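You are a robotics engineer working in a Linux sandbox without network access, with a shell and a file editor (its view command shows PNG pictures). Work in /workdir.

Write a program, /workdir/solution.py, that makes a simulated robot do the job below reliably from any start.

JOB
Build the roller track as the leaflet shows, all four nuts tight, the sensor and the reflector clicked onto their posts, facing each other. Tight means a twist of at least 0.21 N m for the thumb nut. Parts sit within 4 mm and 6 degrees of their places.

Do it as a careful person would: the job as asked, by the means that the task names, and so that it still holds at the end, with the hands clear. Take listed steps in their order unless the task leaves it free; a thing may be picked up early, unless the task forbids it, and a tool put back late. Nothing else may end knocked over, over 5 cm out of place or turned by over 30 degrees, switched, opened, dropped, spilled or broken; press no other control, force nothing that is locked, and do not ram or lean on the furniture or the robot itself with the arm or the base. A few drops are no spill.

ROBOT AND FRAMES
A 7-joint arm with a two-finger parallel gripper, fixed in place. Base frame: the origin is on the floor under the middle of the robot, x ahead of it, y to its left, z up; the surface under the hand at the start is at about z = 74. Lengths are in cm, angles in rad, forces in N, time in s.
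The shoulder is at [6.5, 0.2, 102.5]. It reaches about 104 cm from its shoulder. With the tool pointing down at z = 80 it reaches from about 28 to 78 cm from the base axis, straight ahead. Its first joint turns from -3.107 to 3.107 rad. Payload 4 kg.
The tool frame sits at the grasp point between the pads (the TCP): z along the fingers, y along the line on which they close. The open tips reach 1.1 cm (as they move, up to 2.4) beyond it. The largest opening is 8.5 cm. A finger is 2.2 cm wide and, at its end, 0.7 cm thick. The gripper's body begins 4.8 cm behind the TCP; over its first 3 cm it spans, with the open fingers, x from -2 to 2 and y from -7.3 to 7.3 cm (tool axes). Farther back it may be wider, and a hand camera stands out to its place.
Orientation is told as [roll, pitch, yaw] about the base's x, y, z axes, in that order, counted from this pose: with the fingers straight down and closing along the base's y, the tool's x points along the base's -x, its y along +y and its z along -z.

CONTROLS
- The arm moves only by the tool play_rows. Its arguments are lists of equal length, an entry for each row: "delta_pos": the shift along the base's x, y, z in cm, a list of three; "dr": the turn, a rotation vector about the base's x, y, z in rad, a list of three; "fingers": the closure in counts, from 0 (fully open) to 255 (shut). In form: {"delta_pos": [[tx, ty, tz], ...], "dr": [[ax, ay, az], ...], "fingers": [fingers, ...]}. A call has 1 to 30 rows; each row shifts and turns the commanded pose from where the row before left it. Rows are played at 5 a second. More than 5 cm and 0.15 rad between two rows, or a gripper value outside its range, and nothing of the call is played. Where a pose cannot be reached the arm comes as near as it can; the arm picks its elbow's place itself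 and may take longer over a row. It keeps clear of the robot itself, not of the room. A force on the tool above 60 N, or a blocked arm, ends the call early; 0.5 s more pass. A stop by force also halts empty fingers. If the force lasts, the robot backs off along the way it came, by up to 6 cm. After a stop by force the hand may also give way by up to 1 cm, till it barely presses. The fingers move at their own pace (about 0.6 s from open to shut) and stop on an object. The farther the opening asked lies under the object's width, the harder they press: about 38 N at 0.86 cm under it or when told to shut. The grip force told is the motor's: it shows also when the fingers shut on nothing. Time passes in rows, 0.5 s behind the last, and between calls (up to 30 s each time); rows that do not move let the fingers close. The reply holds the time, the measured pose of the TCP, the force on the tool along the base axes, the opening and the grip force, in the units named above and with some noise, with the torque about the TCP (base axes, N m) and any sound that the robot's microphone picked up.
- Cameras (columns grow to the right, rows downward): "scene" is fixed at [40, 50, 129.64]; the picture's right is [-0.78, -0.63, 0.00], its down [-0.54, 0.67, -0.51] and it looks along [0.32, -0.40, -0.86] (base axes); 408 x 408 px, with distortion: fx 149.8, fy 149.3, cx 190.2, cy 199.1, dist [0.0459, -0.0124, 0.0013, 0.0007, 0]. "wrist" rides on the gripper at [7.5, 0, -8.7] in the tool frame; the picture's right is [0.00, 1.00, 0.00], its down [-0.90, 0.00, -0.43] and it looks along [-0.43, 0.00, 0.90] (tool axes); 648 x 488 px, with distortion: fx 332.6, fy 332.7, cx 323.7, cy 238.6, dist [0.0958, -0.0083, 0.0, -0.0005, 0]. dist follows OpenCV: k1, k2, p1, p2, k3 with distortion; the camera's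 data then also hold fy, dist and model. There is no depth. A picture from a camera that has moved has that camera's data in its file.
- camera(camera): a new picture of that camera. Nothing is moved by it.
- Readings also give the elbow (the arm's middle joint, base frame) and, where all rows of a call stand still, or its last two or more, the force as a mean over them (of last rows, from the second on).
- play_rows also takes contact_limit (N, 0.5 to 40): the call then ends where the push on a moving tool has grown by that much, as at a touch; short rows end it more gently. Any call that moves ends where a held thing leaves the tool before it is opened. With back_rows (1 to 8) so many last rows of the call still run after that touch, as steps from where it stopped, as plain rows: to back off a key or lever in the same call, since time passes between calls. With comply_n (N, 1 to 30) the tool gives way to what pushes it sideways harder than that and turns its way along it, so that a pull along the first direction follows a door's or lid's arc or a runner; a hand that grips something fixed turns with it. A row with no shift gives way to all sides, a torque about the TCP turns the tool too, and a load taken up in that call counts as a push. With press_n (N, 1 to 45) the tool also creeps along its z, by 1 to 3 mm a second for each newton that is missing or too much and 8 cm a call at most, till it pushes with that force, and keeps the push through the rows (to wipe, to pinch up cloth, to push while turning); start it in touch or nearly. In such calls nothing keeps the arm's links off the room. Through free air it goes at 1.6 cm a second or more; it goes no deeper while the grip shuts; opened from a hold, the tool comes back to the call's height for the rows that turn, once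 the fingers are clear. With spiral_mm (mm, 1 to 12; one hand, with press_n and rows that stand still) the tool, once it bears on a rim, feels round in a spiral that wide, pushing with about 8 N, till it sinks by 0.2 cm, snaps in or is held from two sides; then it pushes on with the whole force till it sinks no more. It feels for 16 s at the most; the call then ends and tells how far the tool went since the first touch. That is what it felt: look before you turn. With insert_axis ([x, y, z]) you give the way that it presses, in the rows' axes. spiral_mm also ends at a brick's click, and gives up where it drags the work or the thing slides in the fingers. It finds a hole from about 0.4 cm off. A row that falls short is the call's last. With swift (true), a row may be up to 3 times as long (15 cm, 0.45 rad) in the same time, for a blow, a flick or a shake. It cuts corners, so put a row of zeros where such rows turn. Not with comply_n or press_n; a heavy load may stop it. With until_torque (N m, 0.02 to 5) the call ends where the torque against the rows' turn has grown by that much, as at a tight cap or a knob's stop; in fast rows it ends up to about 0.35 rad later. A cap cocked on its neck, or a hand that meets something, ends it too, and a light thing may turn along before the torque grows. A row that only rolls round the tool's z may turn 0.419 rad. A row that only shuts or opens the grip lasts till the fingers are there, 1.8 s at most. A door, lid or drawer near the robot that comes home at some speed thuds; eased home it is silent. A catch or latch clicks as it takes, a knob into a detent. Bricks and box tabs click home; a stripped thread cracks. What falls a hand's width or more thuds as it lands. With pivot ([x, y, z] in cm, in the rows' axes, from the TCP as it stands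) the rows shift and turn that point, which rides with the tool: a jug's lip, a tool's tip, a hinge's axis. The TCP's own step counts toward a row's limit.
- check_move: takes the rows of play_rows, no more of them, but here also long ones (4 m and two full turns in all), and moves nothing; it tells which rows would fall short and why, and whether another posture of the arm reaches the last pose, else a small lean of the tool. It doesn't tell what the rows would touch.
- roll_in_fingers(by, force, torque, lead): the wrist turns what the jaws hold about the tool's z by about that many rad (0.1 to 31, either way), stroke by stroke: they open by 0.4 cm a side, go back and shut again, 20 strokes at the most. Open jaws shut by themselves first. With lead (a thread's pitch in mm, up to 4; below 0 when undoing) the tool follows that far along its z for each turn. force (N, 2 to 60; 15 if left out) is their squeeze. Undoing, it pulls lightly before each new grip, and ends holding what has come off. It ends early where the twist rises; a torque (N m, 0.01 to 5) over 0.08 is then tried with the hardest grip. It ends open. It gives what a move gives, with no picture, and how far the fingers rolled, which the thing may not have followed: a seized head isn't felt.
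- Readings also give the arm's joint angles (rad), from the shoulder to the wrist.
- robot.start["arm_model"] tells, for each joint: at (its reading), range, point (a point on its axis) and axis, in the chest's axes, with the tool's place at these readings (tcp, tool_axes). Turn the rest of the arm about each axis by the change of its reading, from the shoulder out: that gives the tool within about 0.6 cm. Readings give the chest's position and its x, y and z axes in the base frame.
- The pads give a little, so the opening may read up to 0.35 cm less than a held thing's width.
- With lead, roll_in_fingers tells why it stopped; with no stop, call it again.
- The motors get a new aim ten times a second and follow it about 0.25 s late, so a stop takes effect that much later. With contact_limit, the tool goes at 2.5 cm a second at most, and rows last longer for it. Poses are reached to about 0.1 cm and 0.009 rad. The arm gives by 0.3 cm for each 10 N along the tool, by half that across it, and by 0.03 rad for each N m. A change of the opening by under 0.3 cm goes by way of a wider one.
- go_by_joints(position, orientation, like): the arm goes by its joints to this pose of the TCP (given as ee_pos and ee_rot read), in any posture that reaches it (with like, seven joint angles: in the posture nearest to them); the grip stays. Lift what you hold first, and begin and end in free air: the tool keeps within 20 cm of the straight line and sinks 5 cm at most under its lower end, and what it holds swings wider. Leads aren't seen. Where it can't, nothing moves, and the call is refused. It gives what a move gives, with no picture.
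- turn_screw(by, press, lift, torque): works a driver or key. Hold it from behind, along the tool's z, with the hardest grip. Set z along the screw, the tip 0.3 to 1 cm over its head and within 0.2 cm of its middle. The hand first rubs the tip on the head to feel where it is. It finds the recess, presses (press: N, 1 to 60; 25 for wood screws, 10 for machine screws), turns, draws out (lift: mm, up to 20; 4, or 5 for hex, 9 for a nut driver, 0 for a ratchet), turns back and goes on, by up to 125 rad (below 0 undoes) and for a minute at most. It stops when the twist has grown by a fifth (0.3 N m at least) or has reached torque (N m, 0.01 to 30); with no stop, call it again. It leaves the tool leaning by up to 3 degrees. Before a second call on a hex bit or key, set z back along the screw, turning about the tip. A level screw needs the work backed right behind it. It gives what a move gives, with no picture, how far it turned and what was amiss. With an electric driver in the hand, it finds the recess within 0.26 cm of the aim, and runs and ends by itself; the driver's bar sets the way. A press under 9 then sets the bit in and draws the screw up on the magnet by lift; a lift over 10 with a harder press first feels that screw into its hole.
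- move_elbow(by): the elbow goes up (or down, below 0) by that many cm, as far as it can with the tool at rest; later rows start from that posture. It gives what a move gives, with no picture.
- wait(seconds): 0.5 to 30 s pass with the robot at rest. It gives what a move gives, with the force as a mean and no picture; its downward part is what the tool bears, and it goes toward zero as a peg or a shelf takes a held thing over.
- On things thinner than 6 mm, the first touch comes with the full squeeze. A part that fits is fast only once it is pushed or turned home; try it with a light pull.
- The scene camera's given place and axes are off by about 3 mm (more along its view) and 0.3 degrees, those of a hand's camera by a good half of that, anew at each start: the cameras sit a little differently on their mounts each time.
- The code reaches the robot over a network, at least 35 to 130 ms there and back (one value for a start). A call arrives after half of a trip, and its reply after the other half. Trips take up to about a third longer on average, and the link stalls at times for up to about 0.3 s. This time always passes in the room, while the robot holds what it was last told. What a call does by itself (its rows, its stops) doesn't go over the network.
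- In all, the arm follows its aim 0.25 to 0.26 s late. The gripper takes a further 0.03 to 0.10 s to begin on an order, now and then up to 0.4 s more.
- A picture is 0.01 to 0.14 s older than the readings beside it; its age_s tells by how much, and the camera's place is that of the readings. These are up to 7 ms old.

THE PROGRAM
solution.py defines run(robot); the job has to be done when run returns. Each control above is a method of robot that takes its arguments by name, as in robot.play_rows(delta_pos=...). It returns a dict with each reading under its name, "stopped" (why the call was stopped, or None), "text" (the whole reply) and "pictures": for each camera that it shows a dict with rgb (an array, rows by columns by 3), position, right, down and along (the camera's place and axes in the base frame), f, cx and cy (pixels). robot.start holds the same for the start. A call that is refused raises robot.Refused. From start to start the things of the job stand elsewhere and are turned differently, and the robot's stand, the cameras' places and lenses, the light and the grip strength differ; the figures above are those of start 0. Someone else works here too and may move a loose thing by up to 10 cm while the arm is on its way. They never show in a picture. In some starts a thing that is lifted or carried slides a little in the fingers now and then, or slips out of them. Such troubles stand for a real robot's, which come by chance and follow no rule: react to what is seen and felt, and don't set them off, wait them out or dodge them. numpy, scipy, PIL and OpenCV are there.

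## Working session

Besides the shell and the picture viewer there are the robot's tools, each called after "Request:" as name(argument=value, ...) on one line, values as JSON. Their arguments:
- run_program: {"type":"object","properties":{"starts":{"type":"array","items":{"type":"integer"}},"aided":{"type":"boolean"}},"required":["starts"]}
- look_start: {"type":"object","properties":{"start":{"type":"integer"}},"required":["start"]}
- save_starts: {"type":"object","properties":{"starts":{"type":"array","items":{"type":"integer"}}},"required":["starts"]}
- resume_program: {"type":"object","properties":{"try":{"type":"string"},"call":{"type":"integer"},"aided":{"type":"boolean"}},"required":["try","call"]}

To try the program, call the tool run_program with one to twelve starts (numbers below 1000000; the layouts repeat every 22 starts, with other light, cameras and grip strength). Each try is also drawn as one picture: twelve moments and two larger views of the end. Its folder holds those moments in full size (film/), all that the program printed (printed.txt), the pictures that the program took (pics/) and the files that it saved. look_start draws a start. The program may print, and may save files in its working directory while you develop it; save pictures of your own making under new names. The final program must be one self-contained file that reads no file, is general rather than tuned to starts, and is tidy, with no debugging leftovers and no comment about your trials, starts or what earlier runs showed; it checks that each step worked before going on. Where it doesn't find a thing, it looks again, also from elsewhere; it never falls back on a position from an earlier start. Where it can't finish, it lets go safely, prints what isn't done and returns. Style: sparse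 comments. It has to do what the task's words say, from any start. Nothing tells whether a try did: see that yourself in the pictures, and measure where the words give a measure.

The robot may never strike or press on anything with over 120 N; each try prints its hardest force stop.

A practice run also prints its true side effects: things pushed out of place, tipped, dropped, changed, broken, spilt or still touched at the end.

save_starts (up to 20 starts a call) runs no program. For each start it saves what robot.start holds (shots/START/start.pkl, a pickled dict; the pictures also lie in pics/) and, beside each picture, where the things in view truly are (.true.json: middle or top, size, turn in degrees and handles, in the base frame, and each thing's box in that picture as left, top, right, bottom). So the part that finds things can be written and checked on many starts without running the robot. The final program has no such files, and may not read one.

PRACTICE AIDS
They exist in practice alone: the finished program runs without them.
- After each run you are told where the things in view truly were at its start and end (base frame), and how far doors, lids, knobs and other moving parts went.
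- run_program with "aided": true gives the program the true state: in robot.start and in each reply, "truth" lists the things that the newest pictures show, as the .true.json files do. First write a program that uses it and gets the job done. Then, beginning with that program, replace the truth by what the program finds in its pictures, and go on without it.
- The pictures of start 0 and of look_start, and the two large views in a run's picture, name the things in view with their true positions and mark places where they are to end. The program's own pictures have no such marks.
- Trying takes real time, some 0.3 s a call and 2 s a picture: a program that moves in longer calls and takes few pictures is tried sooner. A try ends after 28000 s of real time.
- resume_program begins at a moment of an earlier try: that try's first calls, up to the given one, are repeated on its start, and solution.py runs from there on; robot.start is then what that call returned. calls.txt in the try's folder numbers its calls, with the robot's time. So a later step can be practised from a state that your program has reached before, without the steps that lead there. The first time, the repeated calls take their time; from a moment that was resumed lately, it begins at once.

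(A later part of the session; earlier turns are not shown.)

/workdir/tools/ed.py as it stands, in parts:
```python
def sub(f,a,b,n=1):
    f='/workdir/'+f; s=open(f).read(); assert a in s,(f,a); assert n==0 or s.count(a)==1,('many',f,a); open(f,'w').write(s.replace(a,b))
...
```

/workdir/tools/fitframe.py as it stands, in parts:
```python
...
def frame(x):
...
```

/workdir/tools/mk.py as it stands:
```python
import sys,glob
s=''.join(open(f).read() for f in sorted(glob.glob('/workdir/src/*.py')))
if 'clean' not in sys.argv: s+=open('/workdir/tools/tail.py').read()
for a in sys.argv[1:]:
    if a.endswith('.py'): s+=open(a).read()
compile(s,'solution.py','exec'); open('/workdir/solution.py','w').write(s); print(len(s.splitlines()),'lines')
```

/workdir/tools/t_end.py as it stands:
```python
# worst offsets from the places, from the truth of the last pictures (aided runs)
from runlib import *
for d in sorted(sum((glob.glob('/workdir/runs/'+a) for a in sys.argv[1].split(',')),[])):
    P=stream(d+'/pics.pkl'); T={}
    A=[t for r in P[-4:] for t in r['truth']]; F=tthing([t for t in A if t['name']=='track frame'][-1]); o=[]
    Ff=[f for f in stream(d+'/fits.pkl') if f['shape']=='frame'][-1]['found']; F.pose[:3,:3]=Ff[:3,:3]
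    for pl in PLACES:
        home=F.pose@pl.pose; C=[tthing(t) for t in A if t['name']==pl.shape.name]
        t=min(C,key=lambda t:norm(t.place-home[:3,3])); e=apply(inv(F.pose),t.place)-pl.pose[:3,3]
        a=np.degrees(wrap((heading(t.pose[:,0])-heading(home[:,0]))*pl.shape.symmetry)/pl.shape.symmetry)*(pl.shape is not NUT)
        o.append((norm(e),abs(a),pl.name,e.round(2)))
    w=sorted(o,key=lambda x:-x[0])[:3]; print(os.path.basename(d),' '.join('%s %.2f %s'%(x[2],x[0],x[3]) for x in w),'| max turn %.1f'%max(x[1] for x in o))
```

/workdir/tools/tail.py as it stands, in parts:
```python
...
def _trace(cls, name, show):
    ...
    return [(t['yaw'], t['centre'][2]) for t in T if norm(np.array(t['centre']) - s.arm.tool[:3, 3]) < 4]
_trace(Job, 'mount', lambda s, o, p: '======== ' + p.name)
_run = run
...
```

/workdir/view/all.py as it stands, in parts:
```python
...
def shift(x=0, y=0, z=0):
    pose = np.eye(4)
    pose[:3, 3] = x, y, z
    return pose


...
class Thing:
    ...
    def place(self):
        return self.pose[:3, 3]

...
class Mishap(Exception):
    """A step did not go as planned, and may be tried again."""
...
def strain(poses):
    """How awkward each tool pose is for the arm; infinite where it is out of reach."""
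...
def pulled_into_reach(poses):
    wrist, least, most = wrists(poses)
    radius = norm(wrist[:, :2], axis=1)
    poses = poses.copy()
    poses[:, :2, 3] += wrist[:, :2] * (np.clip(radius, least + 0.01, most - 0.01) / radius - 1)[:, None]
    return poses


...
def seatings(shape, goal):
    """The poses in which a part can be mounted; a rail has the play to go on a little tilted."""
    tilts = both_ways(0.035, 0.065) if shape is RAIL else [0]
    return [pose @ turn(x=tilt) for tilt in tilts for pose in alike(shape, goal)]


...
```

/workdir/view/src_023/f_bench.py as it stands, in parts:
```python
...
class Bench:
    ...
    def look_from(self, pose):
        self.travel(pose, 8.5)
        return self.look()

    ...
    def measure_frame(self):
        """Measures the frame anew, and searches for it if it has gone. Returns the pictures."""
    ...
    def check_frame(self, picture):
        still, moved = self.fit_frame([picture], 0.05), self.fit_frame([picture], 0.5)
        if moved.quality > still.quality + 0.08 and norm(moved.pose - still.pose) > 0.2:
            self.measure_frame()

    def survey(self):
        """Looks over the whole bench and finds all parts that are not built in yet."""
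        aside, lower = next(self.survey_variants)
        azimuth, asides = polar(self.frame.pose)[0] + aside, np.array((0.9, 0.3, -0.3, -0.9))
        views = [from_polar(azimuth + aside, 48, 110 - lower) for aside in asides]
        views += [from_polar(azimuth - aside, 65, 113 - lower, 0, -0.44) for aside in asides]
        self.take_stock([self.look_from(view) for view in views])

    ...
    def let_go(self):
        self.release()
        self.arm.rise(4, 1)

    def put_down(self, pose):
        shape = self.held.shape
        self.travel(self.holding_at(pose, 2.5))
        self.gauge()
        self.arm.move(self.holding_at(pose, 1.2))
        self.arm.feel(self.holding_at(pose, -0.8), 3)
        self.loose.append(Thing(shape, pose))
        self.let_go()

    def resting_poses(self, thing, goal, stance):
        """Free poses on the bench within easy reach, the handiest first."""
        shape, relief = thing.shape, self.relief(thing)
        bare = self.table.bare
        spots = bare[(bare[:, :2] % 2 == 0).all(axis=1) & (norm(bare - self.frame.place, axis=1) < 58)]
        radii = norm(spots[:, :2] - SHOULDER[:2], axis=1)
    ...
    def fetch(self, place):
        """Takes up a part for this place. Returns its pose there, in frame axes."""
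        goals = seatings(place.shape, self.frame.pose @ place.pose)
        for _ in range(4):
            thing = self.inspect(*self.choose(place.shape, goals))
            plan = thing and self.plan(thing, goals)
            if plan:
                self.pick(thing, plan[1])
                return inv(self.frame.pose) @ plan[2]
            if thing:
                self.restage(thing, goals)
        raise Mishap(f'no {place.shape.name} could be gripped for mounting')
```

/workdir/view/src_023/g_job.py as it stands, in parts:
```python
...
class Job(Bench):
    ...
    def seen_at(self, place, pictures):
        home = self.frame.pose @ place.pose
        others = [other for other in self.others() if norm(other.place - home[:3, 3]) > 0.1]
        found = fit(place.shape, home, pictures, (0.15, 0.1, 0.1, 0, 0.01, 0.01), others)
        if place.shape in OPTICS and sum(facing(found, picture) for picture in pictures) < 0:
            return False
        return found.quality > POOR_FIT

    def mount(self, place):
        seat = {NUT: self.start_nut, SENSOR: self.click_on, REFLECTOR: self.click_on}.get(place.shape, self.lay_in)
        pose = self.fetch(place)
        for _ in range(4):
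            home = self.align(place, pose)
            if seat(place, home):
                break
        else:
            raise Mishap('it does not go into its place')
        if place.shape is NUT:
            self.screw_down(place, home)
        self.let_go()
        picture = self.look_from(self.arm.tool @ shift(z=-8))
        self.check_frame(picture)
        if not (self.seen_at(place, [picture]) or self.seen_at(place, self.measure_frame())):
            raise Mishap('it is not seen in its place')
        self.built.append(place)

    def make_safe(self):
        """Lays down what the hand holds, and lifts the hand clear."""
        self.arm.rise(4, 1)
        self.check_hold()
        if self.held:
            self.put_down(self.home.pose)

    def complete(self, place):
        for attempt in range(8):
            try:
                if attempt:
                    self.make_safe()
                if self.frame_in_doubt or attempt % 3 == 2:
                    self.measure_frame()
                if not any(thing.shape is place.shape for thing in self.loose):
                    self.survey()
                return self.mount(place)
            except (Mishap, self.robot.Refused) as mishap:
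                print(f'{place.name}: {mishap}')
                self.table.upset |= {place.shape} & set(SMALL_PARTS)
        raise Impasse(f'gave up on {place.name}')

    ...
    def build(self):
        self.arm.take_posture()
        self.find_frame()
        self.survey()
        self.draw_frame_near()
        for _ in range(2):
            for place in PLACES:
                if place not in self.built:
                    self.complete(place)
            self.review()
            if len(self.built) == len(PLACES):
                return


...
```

```bash
cd /workdir && for d in runs/01[4-9]* runs/020* runs/022* runs/024*; do [ -f $d/printed.txt ] && grep -H "slipped" $d/printed.txt | sed 's/printed.txt//' ; done; ls -d runs/01[4-9]* runs/020* runs/022* runs/024* | wc -l; cat tools/drop.py
```

```text
runs/015_start21/:sensor: the light sensor slipped out of the fingers
runs/017_start0/:roller 1: the steel roller slipped out of the fingers
runs/017_start10/:rail 2: the guide rail slipped out of the fingers
runs/019_start20/:rail 1: the guide rail slipped out of the fingers
runs/020_start71/:nut 4: the thumb nut slipped out of the fingers
runs/020_start72/:nut 4: the thumb nut slipped out of the fingers
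runs/020_start73/:end stop: the end stop slipped out of the fingers
runs/020_start73/:nut 3: the thumb nut slipped out of the fingers
runs/020_start76/:sensor: the light sensor slipped out of the fingers
runs/022_start90/:rail 1: the guide rail slipped out of the fingers
runs/022_start93/:reflector: the reflector slipped out of the fingers
runs/024_start118/:rail 2: the guide rail slipped out of the fingers
runs/024_start130/:rail 1: the guide rail slipped out of the fingers
runs/024_start130/:rail 2: the guide rail slipped out of the fingers
runs/024_start130/:reflector: the reflector slipped out of the fingers
runs/024_start130/:reflector: the reflector slipped out of the fingers
runs/024_start131/:sensor: the light sensor slipped out of the fingers
79


# ---- practice only: opens the fingers once in each part's first carry, to exercise the recovery
_D = {'job': None, 'left': None, 'done': set(), 'place': None, 'before': None, 'rng': None}
_ONLY = None
def _scene(job):
    r = job.robot._r; T = {}
    for c in ('scene', 'wrist'):
        for t in r.camera(camera=c).get('truth') or []: T[(t['name'], tuple(t['centre']))] = t
    return T
_play0 = Arm.play
def _play(self, poses, **options):
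    job = _D['job']
    if job is None or not job.held: _D['left'] = None; return _play0(self, poses, **options)
    if _D['left'] is None and _D['place'] not in _D['done'] and (_ONLY is None or job.held.shape in _ONLY):
        _D['done'].add(_D['place']); _D['left'] = int(_D['rng'].uniform(0.5, 4.2) / 0.2); _D['T'] = _D['left'] * .2
    if _D['left'] is None or options: return _play0(self, poses, **options)
    if _D['left'] >= len(poses) + 3:
        _D['left'] -= len(poses) + 3; return _play0(self, poses, **options)
    k = min(_D['left'], 22); _D['left'] = None
    poses = np.concatenate([poses, np.repeat(poses[-1:], 12, axis=0)])[:k + 8]
    path = np.concatenate([[self.tool], poses])
    turns = Rotation.from_matrix(path[1:, :3, :3] @ path[:-1, :3, :3].transpose(0, 2, 1)).as_rotvec()
    fingers = [finger_counts(self.width + .8) if k <= i < k + 3 else 255 for i in range(len(poses))]
    self.note(self.robot.play_rows(delta_pos=np.diff(path[:, :3, 3], axis=0).tolist(), dr=turns.tolist(), fingers=fingers))
    job.robot._r.wait(seconds=2)
    after = _scene(job); new = [t for key, t in after.items() if not any(n == key[0] and norm(np.subtract(c, key[1])) < .35 for n, c in _D['seen'])]
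    _log('DROP', _D['place'], 'T %.1f' % _D['T'], 'from', _r(job.home.place, 1), 'hand', _r(poses[k][:3, 3], 1),
         [(t['name'], t['centre'], t['yaw'], t['tilt'], 'F', _r(apply(inv(job.frame.pose), np.array(t['centre'])), 1)) for t in new if t['name'] == job.held.shape.name])
    return 'dropped'
Arm.play = _play
_pick0 = Bench.pick
def _pick(self, thing, grasp):
    if _D['place'] not in _D['done']: _D['seen'] = list(_scene(self))
    return _pick0(self, thing, grasp)
Bench.pick = _pick
_complete0 = Job.complete
def _complete(self, place):
    _D['job'], _D['place'] = self, place.name
    if _D['rng'] is None: _D['rng'] = np.random.default_rng(int(abs(self.robot.start['pictures']['wrist']['rgb'].sum())))
    if place.shape is NUT and PLACES[7 + (int(place.name[-1]) > 2)] not in self.built or place.name in _D.setdefault('failed', []): return
    try: _complete0(self, place)
    except Impasse as e:
        _log('FAILED', place.name); _D['failed'].append(place.name)
        with contextlib.suppress(Mishap): self.make_safe()
        if len(_D['failed']) > 3: raise
Job.complete = _complete
Job.screw_down = lambda self, place, home: self.release()
_seen0 = Job.seen_at
Job.seen_at = lambda self, place, pictures: place.shape is NUT or _seen0(self, place, pictures)
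Job.review = lambda self: None
```

```bash
cd /workdir/tools && python - <<'E'
from ed import *
sub('src/g_job.py',"""        self.let_go()
        picture = self.look_from(self.arm.tool @ shift(z=-8))
        self.check_frame(picture)
        if not (self.seen_at(place, [picture]) or self.seen_at(place, self.measure_frame())):
            raise Mishap('it is not seen in its place')
        self.built.append(place)
""","""        self.built.append(place)
        self.let_go()

    def verify(self, place):
        \"\"\"Looks for the part from just behind the hand and, failing that, from all round the frame.\"\"\"
        views = pulled_into_reach((self.arm.tool @ shift(z=-8))[None])
        pictures = [self.look_from(view) for view in views[np.isfinite(strain(views))]]
        if pictures:
            self.check_frame(pictures[0])
        if not (pictures and self.seen_at(place, pictures) or self.seen_at(place, self.measure_frame())):
            self.built.remove(place)
            raise Mishap('it is not seen in its place')
""")
sub('src/g_job.py',"""                if not any(thing.shape is place.shape for thing in self.loose):
                    self.survey()
                return self.mount(place)
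""","""                if place not in self.built:
                    self.mount(place)
                return self.verify(place)
""")
sub('src/f_bench.py',"""        goals = seatings(place.shape, self.frame.pose @ place.pose)
        for _ in range(4):
""","""        if not any(thing.shape is place.shape for thing in self.loose):
            self.survey()
        goals = seatings(place.shape, self.frame.pose @ place.pose)
        for _ in range(4):
""")
sub('tools/tail.py',"_trace(Job, 'mount', lambda s, o, p: '======== ' + p.name)","_trace(Job, 'mount', None); _trace(Job, 'verify', lambda s, o, p: '======== ' + p.name)")
E
cd /workdir; grep -n "s.00" -B0 <(python tools/summ.py "024_start127") | cut -c1-200; awk '/======== roller 6/{f=1} f' runs/024_start127/log.txt | head -40 | cut -c1-230
```

```text
8:  366 end stop  i.98 p.87 c0.0 g.92 a.38 t t t ok 0.09 f.68 f.68 s.00
  323.4 > mount ======== roller 6
  328.7    .158 play_rows [-19.23, 20.08, 2.26, 21]  [34.24, 23.36, 95.2] F [-0.2, -0.5, 0.5] Mz 0.02 w 8.48 j3/7 -0.408 0.637  
  328.7   pic 39
  328.7 > inspect end stop q0.98 [34.05, 23.24, 76.75] yaw 84 err [0.05, 0.04, 0.05] yaw -6.0 tilt 0
  332.1    .160 play_rows [-0.19, -0.12, -12.39, 8]  [33.82, 23.16, 82.92] F [-0.6, 0.6, 0.6] Mz 0.01 w 3.22 j3/7 -0.333 0.513  
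  332.1   pic 40
  332.1   fit pick end stop pic [40] q 0.87 [34.06, 23.22, 76.75] moved [-0.02, -0.01, -0.0] [0.0, 0.0, 0.001] err [0.06, 0.02, 0.05] yaw -6.0 tilt 0
  333.4    .162 play_rows [0.24, 0.06, -0.11, 1]  [34.07, 23.33, 82.8] F [0.0, 0.1, 1.0] Mz -0.02 w 3.22 j3/7 -0.33 0.511  
  336.2    .163 play_rows [-0.01, -0.11, -2.82, 10] {'contact_limit': 4.0} [34.34, 23.31, 79.86] F [1.0, 0.4, 0.1] Mz -0.02 w 3.22 j3/7 -0.288 0.475  
  337.1    .164 play_rows [-0.28, -0.09, 0.12, 1]  [34.02, 23.21, 79.94] F [-0.8, -0.6, 0.5] Mz -0.01 w 3.22 j3/7 -0.291 0.478  
  338.2    .165 play_rows [0.0, 0.0, 0.0, 1]  [34.02, 23.19, 79.95] F [-0.2, -0.7, 0.3] Mz -0.04 w 1.83 j3/7 -0.291 0.478  
  339.5    .166 play_rows [0.0, 0.0, 3.0, 3]  [33.92, 23.1, 83.01] F [0.6, -0.1, -0.9] Mz -0.01 w 1.83 j3/7 -0.337 0.513  
  339.5 > pick cost 0.0 opening 3.2 hold [0.04, -0.0, 3.2] [36.43, 79.98, -0.0, -0.0, 0.78]
  345.0    .167 play_rows [20.62, -22.62, 4.09, 24]  [54.4, 0.47, 87.14] F [-1.1, 0.0, -0.7] Mz 0.04 w 1.83 j3/7 0.014 0.108  
  345.0   pic 41
  345.0   fit gauge end stop pic [41] q 0.92 [54.42, 0.44, 83.94] moved [-0.1, -0.04, 0.04] [0.006, 0.008, -0.004] err [0.02, -0.06, 0.04] yaw -84.0 tilt 1
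  345.0   fit align frame pic [41] q 0.38 [52.98, 14.87, 74.0] moved [-0.07, 0.11, 0.0] [0.0, 0.0, 0.0] err [0.18, 0.07, 0.0] yaw -83.0 tilt 0
  346.3    .169 play_rows [0.31, 0.16, -1.28, 1]  [54.78, 0.7, 85.82] F [0.4, -0.4, -1.5] Mz 0.02 w 1.83 j3/7 0.01 0.117  
  347.1    .170 play_rows [-0.07, -0.07, 0.04, 1]  [54.71, 0.67, 85.85] F [-0.4, 0.3, -1.6] Mz 0.01 w 1.83 j3/7 0.012 0.112  
  349.0    .171 play_rows [-0.0, -0.04, -3.69, 19] {'contact_limit': 4} [54.82, 0.62, 85.28] F [0.3, -0.9, 0.7] Mz 0.0 w 1.83 j3/7 0.012 0.112 stopped in row 6: TOUCH 
  349.8    .172 play_rows [0.14, 0.04, 0.58, 1]  [54.9, 0.61, 85.82] F [0.0, 1.2, -1.4] Mz 0.01 w 1.83 j3/7 0.012 0.11  
  350.7    .173 play_rows [0.06, 0.05, 0.04, 1]  [55.03, 0.72, 85.81] F [0.6, 0.5, -1.8] Mz 0.01 w 1.83 j3/7 0.012 0.108  
  351.6    .174 play_rows [-0.04, -0.04, 0.03, 1]  [55.02, 0.63, 85.74] F [0.8, 0.0, -1.0] Mz -0.01 w 1.83 j3/7 0.01 0.117  
  352.5    .175 play_rows [-0.03, 0.01, 0.06, 1]  [54.91, 0.7, 85.96] F [0.2, 0.7, -1.1] Mz 0.03 w 1.83 j3/7 0.01 0.115  
  353.5    .176 play_rows [0.02, -0.02, -0.05, 1]  [54.94, 0.65, 85.88] F [-0.3, -0.4, -1.1] Mz 0.03 w 1.83 j3/7 0.01 0.112  
  355.3    .177 play_rows [0.02, 0.01, -3.72, 19] {'contact_limit': 4} [54.87, 0.67, 85.31] F [-0.5, -1.2, -1.0] Mz 0.06 w 1.83 j3/7 0.01 0.112 stopped in row 5: TOUCH 
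  356.1    .178 play_rows [-0.41, -0.07, 0.55, 1]  [54.56, 0.59, 85.85] F [0.7, 0.0, -1.4] Mz 0.0 w 1.83 j3/7 0.012 0.11  
  357.0    .179 play_rows [-0.1, 0.01, 0.01, 1]  [54.45, 0.66, 85.81] F [-0.8, -0.3, -1.5] Mz 0.02 w 1.83 j3/7 0.012 0.108  
  361.0    .180 play_rows [0.01, -0.06, -3.65, 19] {'contact_limit': 4} [54.45, 0.56, 82.95] F [-0.6, -0.5, 2.0] Mz -0.01 w 1.83 j3/7 0.01 0.113 stopped in row 17: TOUCH 
  361.0 > lay_in True gap 0.09 
  362.1    .181 play_rows [0.0, 0.0, 0.0, 1]  [54.39, 0.72, 82.95] F [0.7, -0.6, 0.0] Mz 0.02 w 2.53 j3/7 0.009 0.112  
  363.8    .182 play_rows [0.0, 0.0, 4.0, 5]  [54.45, 0.66, 87.27] F [-0.6, -0.2, -0.1] Mz -0.02 w 2.53 j3/7 0.009 0.112  
  366.4    .183 play_rows [-0.08, 0.02, 8.0, 7]  [54.71, 0.96, 95.07] F [0.1, 0.3, -0.5] Mz 0.0 w 8.51 j3/7 0.009 0.105  
  366.4   pic 42
  366.4   fit check_frame frame pic [42] q 0.68 [52.89, 14.76, 74.0] moved [0.03, 0.01, 0.0] [0.0, 0.0, -0.0] err [0.09, -0.04, 0.0] yaw -83.0 tilt 0
  366.4   fit check_frame frame pic [42] q 0.68 [52.9, 14.76, 74.0] moved [0.03, 0.01, 0.0] [0.0, 0.0, -0.001] err [0.1, -0.04, 0.0] yaw -83.0 tilt 0
  366.4   fit seen_at end stop pic [42] q 1.00 [54.54, 0.53, 79.7] moved [-0.04, 0.05, -0.0] [-0.0, 0.001, -0.0] err [0.14, -0.07, -0.0] yaw -83.0 tilt 0
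  366.4 > mount ======== end stop
  371.1    .185 play_rows [-5.4, 42.94, 0.71, 17]  [48.94, 43.75, 95.87] F [0.0, 0.4, -0.5] Mz 0.02 w 8.51 j3/7 0.003 -0.78  
  371.1   pic 43
```

```bash
cd /workdir; for r in 124 127; do grep -n -B8 -A8 "thumb nut is not where" runs/024_start$r/log.txt | cut -c1-230; echo; done; awk '/======== rail 1/{f=1} f' runs/024_start130/log.txt | head -50 | cut -c1-250
```

```text
379-  740.5   fit seen_at thumb nut pic [54] q 0.79 [70.53, 16.63, 82.38] moved [0.01, 0.13, -0.04] [0.0, 0.0, 0.0] err [-0.07, -0.07, -0.12] yaw -108.0 tilt 0
380-  740.5 > mount ======== nut 1
381-  744.6    .261 play_rows [-19.1, 23.72, -8.21, 13]  [51.22, 40.21, 88.21] F [0.6, -0.1, 0.1] Mz 0.02 w 8.49 j3/7 -0.14 -0.005  
382-  744.6   pic 55
383-  744.6 > inspect thumb nut q0.65 [51.3, 40.09, 74.87] yaw 0 err [-0.0, -0.01, -0.03] yaw -16.0 tilt 0
384-  748.0    .263 play_rows [0.08, -0.12, -9.27, 7]  [51.37, 40.07, 79.1] F [-0.7, -0.5, 0.2] Mz 0.01 w 4.27 j3/7 -0.129 -0.012  
385-  748.0   pic 56
386-  748.0   fit pick thumb nut pic [56] q 0.00 [51.3, 40.09, 74.87] moved [0.0, -0.0, 0.0] [0.0, 0.0, 0.0] err [-3.3, -8.41, -0.03] yaw -3.0 tilt 0
387:  748.0 !! pick the thumb nut is not where it was
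388-  749.6    .265 play_rows [0.0, 0.0, 4.0, 5]  [51.46, 40.19, 83.17] F [0.4, 0.5, -0.9] Mz -0.02 w 4.27 j3/7 -0.134 -0.009  
389-  756.4    .266 play_rows [-0.18, -4.1, 4.83, 26]  [51.21, 36.07, 88.08] F [0.5, -0.3, -0.2] Mz 0.0 w 8.51 j3/7 0.445 -2.019  
390-  756.4   pic 57
391-  760.9    .268 play_rows [4.08, 3.72, -0.08, 19]  [55.31, 39.79, 87.74] F [0.3, -0.1, 0.0] Mz -0.01 w 8.51 j3/7 0.087 -0.714  
392-  760.9   pic 58
393-  765.4    .270 play_rows [-3.83, 4.29, 0.26, 19]  [51.47, 44.11, 88.11] F [1.2, -0.2, 0.1] Mz 0.0 w 8.51 j3/7 -0.262 0.639  
394-  765.4   pic 59
395-  769.9    .272 play_rows [-4.15, -3.55, -0.11, 19]  [47.3, 40.6, 87.96] F [0.3, 0.1, -0.2] Mz 0.02 w 8.51 j3/7 -0.611 1.916  

431-  968.8   fit seen_at thumb nut pic [58] q 0.79 [62.91, 7.35, 82.4] moved [-0.03, 0.08, -0.02] [-0.0, 0.0, -0.0] err [0.01, 0.05, -0.1] yaw -19.0 tilt 0
432-  968.8 > mount ======== nut 2
433-  974.1    .303 play_rows [-10.3, 50.56, -8.33, 20]  [52.09, 57.95, 88.08] F [-0.4, 0.7, -0.8] Mz 0.0 w 8.48 j3/7 -0.14 -0.187  
434-  974.1   pic 59
435-  974.1 > inspect thumb nut q0.71 [54.29, 59.8, 74.87] yaw 0 err [0.09, -0.0, -0.03] yaw -135.0 tilt 0
436-  977.1    .305 play_rows [1.89, 1.53, -8.95, 7]  [54.04, 59.35, 79.34] F [-0.9, -0.2, 0.5] Mz 0.03 w 4.28 j3/7 -0.131 -0.168  
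437-  977.1   pic 60
438-  977.1   fit pick thumb nut pic [60] q 0.00 [54.29, 59.8, 74.87] moved [-0.0, 0.0, -0.0] [0.0, 0.0, 0.0] err [-6.51, 6.5, -0.03] yaw -133.0 tilt 0
439:  977.1 !! pick the thumb nut is not where it was
440-  979.0    .307 play_rows [0.0, 0.0, 4.0, 5]  [54.0, 59.3, 83.18] F [-0.8, -0.4, 0.6] Mz 0.01 w 4.28 j3/7 -0.134 -0.161  
441-  985.3    .308 play_rows [8.28, -16.17, 4.82, 25]  [62.41, 42.97, 87.86] F [-0.7, -0.2, -0.1] Mz -0.02 w 8.52 j3/7 0.115 -2.241  
442-  985.3   pic 61
443-  990.4    .310 play_rows [-0.31, 0.39, 0.14, 21]  [62.01, 43.34, 88.11] F [-0.2, -0.4, -0.1] Mz 0.03 w 8.52 j3/7 -0.007 -0.763  
444-  990.4   pic 62
445-  995.5    .312 play_rows [-3.18, 3.95, -0.11, 21]  [58.82, 47.38, 87.92] F [-0.3, 0.2, 0.2] Mz 0.01 w 8.52 j3/7 -0.122 0.747  
446-  995.5   pic 63
447- 1000.2    .314 play_rows [-0.19, 0.13, 0.08, 19]  [58.61, 47.6, 88.1] F [0.3, 0.7, -0.2] Mz 0.0 w 8.52 j3/7 -0.229 2.234  

  380.7 > mount ======== rail 1
  386.2    .196 play_rows [-7.84, 16.77, 0.84, 23]  [54.64, 30.65, 95.85] F [0.1, -0.5, -0.3] Mz -0.03 w 8.51 j3/7 -0.026 -0.586  
  386.2   pic 54
  386.2 > inspect guide rail q0.99 [52.16, 30.67, 75.1] yaw -1 err [0.06, -0.03, 0.0] yaw 179.0 tilt 0
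  389.6    .198 play_rows [0.02, -0.01, -16.32, 8]  [54.68, 30.57, 79.56] F [0.6, -0.7, -0.2] Mz 0.04 w 3.22 j3/7 -0.017 -0.593  
  389.6   pic 55
  389.6   fit pick guide rail pic [55] q 0.99 [52.1, 30.68, 75.11] moved [-0.05, 0.01, 0.0] [0.0, 0.0, -0.0] err [0.0, -0.02, 0.01] yaw 179.0 tilt 0
  392.1    .200 play_rows [-0.08, 0.08, -2.05, 7] {'contact_limit': 4.0} [54.64, 30.7, 77.44] F [0.4, -0.3, 0.5] Mz 0.0 w 3.22 j3/7 -0.024 -0.581  
  393.1    .201 play_rows [0.0, 0.0, 0.0, 1]  [54.62, 30.69, 77.46] F [-0.3, 0.1, 0.3] Mz -0.03 w 2.41 j3/7 -0.024 -0.581  
  394.2    .202 play_rows [0.0, 0.0, 3.0, 3]  [54.66, 30.75, 80.44] F [0.6, -0.5, -1.6] Mz 0.0 w 2.41 j3/7 -0.024 -0.581  
  394.2 > pick cost 3.0 opening 3.3 hold [-2.52, 0.0, 2.35] [57.5, 77.51, -0.0, 0.0, -0.57]
  396.3    .203 play_rows [-10.14, -16.94, 7.71, 23]  [53.42, 27.47, 87.74] F [-0.7, 0.1, 0.7] Mz -0.01 w 0.02 j3/7 -0.091 -0.325 stopped in row 8: the held thing left the tool; the commanded pose is now the measured one 
  396.3 !! travel the guide rail slipped out of the fingers
  397.8    .204 play_rows [0.0, 0.0, 4.0, 5]  [53.44, 27.56, 91.8] F [0.1, 0.4, -0.1] Mz 0.01 w 0.02 j3/7 -0.094 -0.321  
  400.8    .205 play_rows [1.16, 3.09, 3.96, 8]  [54.58, 30.6, 95.71] F [0.6, -0.1, -0.3] Mz 0.0 w 8.49 j3/7 -0.03 -0.576  
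  400.8   pic 56
  400.8 > inspect guide rail q0.96 [53.75, 30.06, 75.11] yaw 6 err [0.05, -0.04, 0.01] yaw -174.0 tilt 0
  404.2    .207 play_rows [3.65, -0.08, -16.24, 9]  [58.3, 30.48, 79.48] F [0.2, -0.5, 0.1] Mz -0.05 w 3.91 j3/7 -0.044 -0.456  
  404.2   pic 57
  404.2   fit pick guide rail pic [57] q 0.95 [53.73, 30.06, 75.11] moved [-0.02, -0.0, 0.0] [0.0, 0.0, -0.0] err [0.03, -0.04, 0.01] yaw -174.0 tilt 0
  406.5    .209 play_rows [-0.09, 0.04, -1.97, 7] {'contact_limit': 4.0} [58.21, 30.64, 77.53] F [0.2, 0.5, -1.3] Mz -0.02 w 3.91 j3/7 -0.042 -0.456  
  407.3    .210 play_rows [-0.0, -0.12, -0.02, 1]  [58.18, 30.57, 77.59] F [0.0, 0.2, 0.6] Mz -0.04 w 3.91 j3/7 -0.047 -0.449  
  408.3    .211 play_rows [0.0, 0.0, 0.0, 1]  [58.17, 30.56, 77.57] F [-0.3, -0.3, -0.1] Mz 0.03 w 2.41 j3/7 -0.047 -0.447  
  409.4    .212 play_rows [0.0, 0.0, 3.0, 3]  [58.1, 30.4, 80.55] F [0.0, 0.5, -1.3] Mz 0.0 w 2.41 j3/7 -0.047 -0.445  
  409.4 > pick cost 5.0 opening 3.9 hold [-4.47, 0.0, 2.46] [60.49, 77.51, -0.0, 0.0, -0.43]
  414.2    .213 play_rows [-13.59, -14.64, 7.71, 21]  [44.57, 15.88, 88.27] F [-0.2, 0.1, -1.4] Mz 0.03 w 2.41 j3/7 -0.459 0.901  
  414.2   pic 58
  414.2   fit gauge guide rail pic [58] q 0.91 [44.57, 11.29, 85.93] moved [-0.08, 0.07, 0.08] [-0.001, 0.006, -0.002] err [-0.03, -0.11, 0.13] yaw -90.0 tilt 1
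  414.2   fit align frame pic [58] q 0.34 [53.57, 9.96, 74.0] moved [-0.06, 0.05, 0.0] [0.0, 0.0, -0.001] err [0.07, -0.04, 0.0] yaw -90.0 tilt 0
  415.2    .215 play_rows [0.06, 0.01, -1.26, 1]  [44.63, 15.88, 87.04] F [-0.5, 0.1, -1.6] Mz -0.01 w 2.41 j3/7 -0.459 0.911  
  416.8    .216 play_rows [0.0, 0.01, -4.88, 25] {'contact_limit': 4} [44.67, 15.94, 86.45] F [-0.4, 1.3, 0.7] Mz 0.01 w 2.41 j3/7 -0.452 0.901 stopped in row 5: TOUCH 
  424.7    .217 play_rows [0.0, 0.0, 0.0, 1] {'press_n': 9, 'insert_axis': [0, 0, -1], 'spiral_mm': 3} [44.32, 15.64, 82.9] F [-0.1, 0.7, 0.8] Mz -0.02 w 2.41 j3/7 -0.494 0.998 stopped in row 1: it sank and bears again, or is held from two sides; the
  424.7 > lay_in True gap -0.46 
  425.7    .218 play_rows [0.0, 0.0, 0.0, 1]  [44.31, 15.63, 82.89] F [-0.4, -0.5, 0.2] Mz -0.01 w 3.22 j3/7 -0.494 0.998  
  427.3    .219 play_rows [0.0, 0.0, 4.0, 5]  [44.29, 15.65, 86.89] F [0.2, 0.3, -0.7] Mz -0.03 w 3.19 j3/7 -0.543 1.03  
  429.7    .220 play_rows [-0.07, -0.96, 7.94, 7]  [44.31, 14.84, 94.98] F [-0.3, -0.4, -0.2] Mz -0.03 w 8.51 j3/7 -0.611 1.114  
  429.7   pic 59
  429.7   fit check_frame frame pic [59] q 0.30 [53.54, 9.91, 74.0] moved [-0.01, 0.02, 0.0] [0.0, 0.0, -0.001] err [0.04, -0.09, 0.0] yaw -90.0 tilt 0
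  429.7   fit check_frame frame pic [59] q 0.28 [53.57, 10.0, 74.0] moved [-0.1, 0.05, 0.0] [0.0, 0.0, -0.007] err [0.07, 0.0, 0.0] yaw -90.0 tilt 0
  429.7   fit seen_at guide rail pic [59] q 0.94 [44.39, 11.29, 80.52] moved [0.0, -0.13, 0.07] [-0.0, 0.002, 0.01] err [-0.01, -0.11, 0.02] yaw -89.0 tilt 0
  429.7 > mount ======== rail 2
  434.6    .222 play_rows [-7.91, -7.16, -6.52, 16]  [36.33, 7.47, 88.44] F [-0.5, -0.5, 0.1] Mz -0.02 w 8.51 j3/7 -0.241 -0.08  
  434.6   pic 60
  434.6 > inspect thumb nut q0.64 [36.39, 7.7, 74.87] yaw 0 err [-0.01, -0.1, -0.03] yaw 114.0 tilt 0
  437.2    .224 play_rows [0.06, 0.23, -9.5, 7]  [36.47, 7.81, 78.92] F [0.4, -0.3, 0.0] Mz 0.02 w 4.28 j3/7 -0.145 -0.202  
  437.2   pic 61
  437.2   fit pick thumb nut pic [61] q 0.61 [36.38, 7.72, 74.87] moved [-0.01, 0.01, 0.0] [0.0, 0.0, 0.0] err [-0.02, -0.08, -0.03] yaw 114.0 tilt 0
  438.1    .226 play_rows [-0.09, -0.09, 0.02, 1]  [36.35, 7.69, 78.92] F [-0.3, 0.2, -0.3] Mz 0.02 w 4.28 j3/7 -0.147 -0.195  
  440.3    .227 play_rows [0.03, 0.03, -2.13, 8] {'contact_limit': 4.0} [36.41, 7.71, 76.76] F [-0.1, 0.3, 0.9] Mz -0.02 w 4.28 j3/7 -0.117 -0.211  
  441.3    .228 play_rows [0.0, 0.0, 0.0, 1]  [36.39, 7.71, 76.75] F [-0.2, -0.4, 0.1] Mz 0.0 w 2.75 j3/7 -0.117 -0.211  
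```

```bash
cd /workdir && (cd tools; OMP_NUM_THREADS=1 python t_end.py "024*" | cut -c1-200); sed -i 's/^_ONLY = None/_ONLY = SMALL_PARTS/' tools/drop.py && python tools/mk.py tools/drop.py && rm -rf view/src_025 && cp -r src view/src_025; du -sh runs; df -h /workdir | tail -1
```

```text
024_start115 sensor 23.52 [-22.25  -3.43  -6.8 ] roller 1 0.24 [ 0.   -0.23  0.05] roller 4 0.21 [ 0.1  -0.18  0.05] | max turn 36.0
024_start118 roller 5 0.21 [0.   0.2  0.05] rail 2 0.15 [-0.1  -0.1   0.05] nut 1 0.13 [0.   0.1  0.08] | max turn 1.0
024_start122 rail 1 0.21 [0.18 0.1  0.05] roller 4 0.21 [ 0.09 -0.18  0.05] end stop 0.20 [0.1  0.17 0.  ] | max turn 0.8
024_start123 roller 3 0.25 [ 0.   -0.24  0.05] end stop 0.16 [-0.    0.16  0.  ] nut 3 0.15 [ 0.   -0.13  0.08] | max turn 0.6
024_start124 roller 4 0.28 [ 0.04 -0.27  0.05] roller 6 0.22 [-0.   -0.21  0.05] roller 2 0.18 [-0.08  0.16  0.05] | max turn 0.3
024_start125 roller 4 0.18 [-0.01 -0.18  0.05] roller 3 0.14 [-0.03  0.13  0.05] roller 2 0.14 [0.01 0.13 0.05] | max turn 0.2
024_start126 rail 2 0.20 [-0.08 -0.18  0.05] rail 1 0.19 [-0.12  0.14  0.05] roller 5 0.19 [-0.    0.18  0.05] | max turn 0.6
024_start127 rail 2 0.19 [-0.17 -0.08  0.05] nut 4 0.18 [-0.01 -0.17  0.08] nut 3 0.16 [-0.04 -0.13  0.08] | max turn 0.7
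024_start128 roller 3 0.23 [0.   0.22 0.05] rail 2 0.18 [-0.15 -0.09  0.05] nut 4 0.17 [-0.05 -0.15  0.08] | max turn 0.7
024_start129 roller 3 0.26 [0.01 0.25 0.05] roller 2 0.20 [-0.11 -0.15  0.05] nut 1 0.18 [-0.06  0.15  0.08] | max turn 0.2
024_start130 roller 4 0.23 [ 0.1  -0.2   0.05] roller 1 0.18 [ 0.1  -0.14  0.05] roller 5 0.16 [0.1  0.12 0.05] | max turn 1.2
024_start131 sensor 53.77 [-41.48 -33.38  -7.5 ] rail 1 0.20 [-0.15 -0.11  0.05] nut 3 0.19 [-0.04 -0.17  0.08] | max turn 145.4
1632 lines
2.3G	runs
/dev/vda        252G  3.8G   78G   5% /
```

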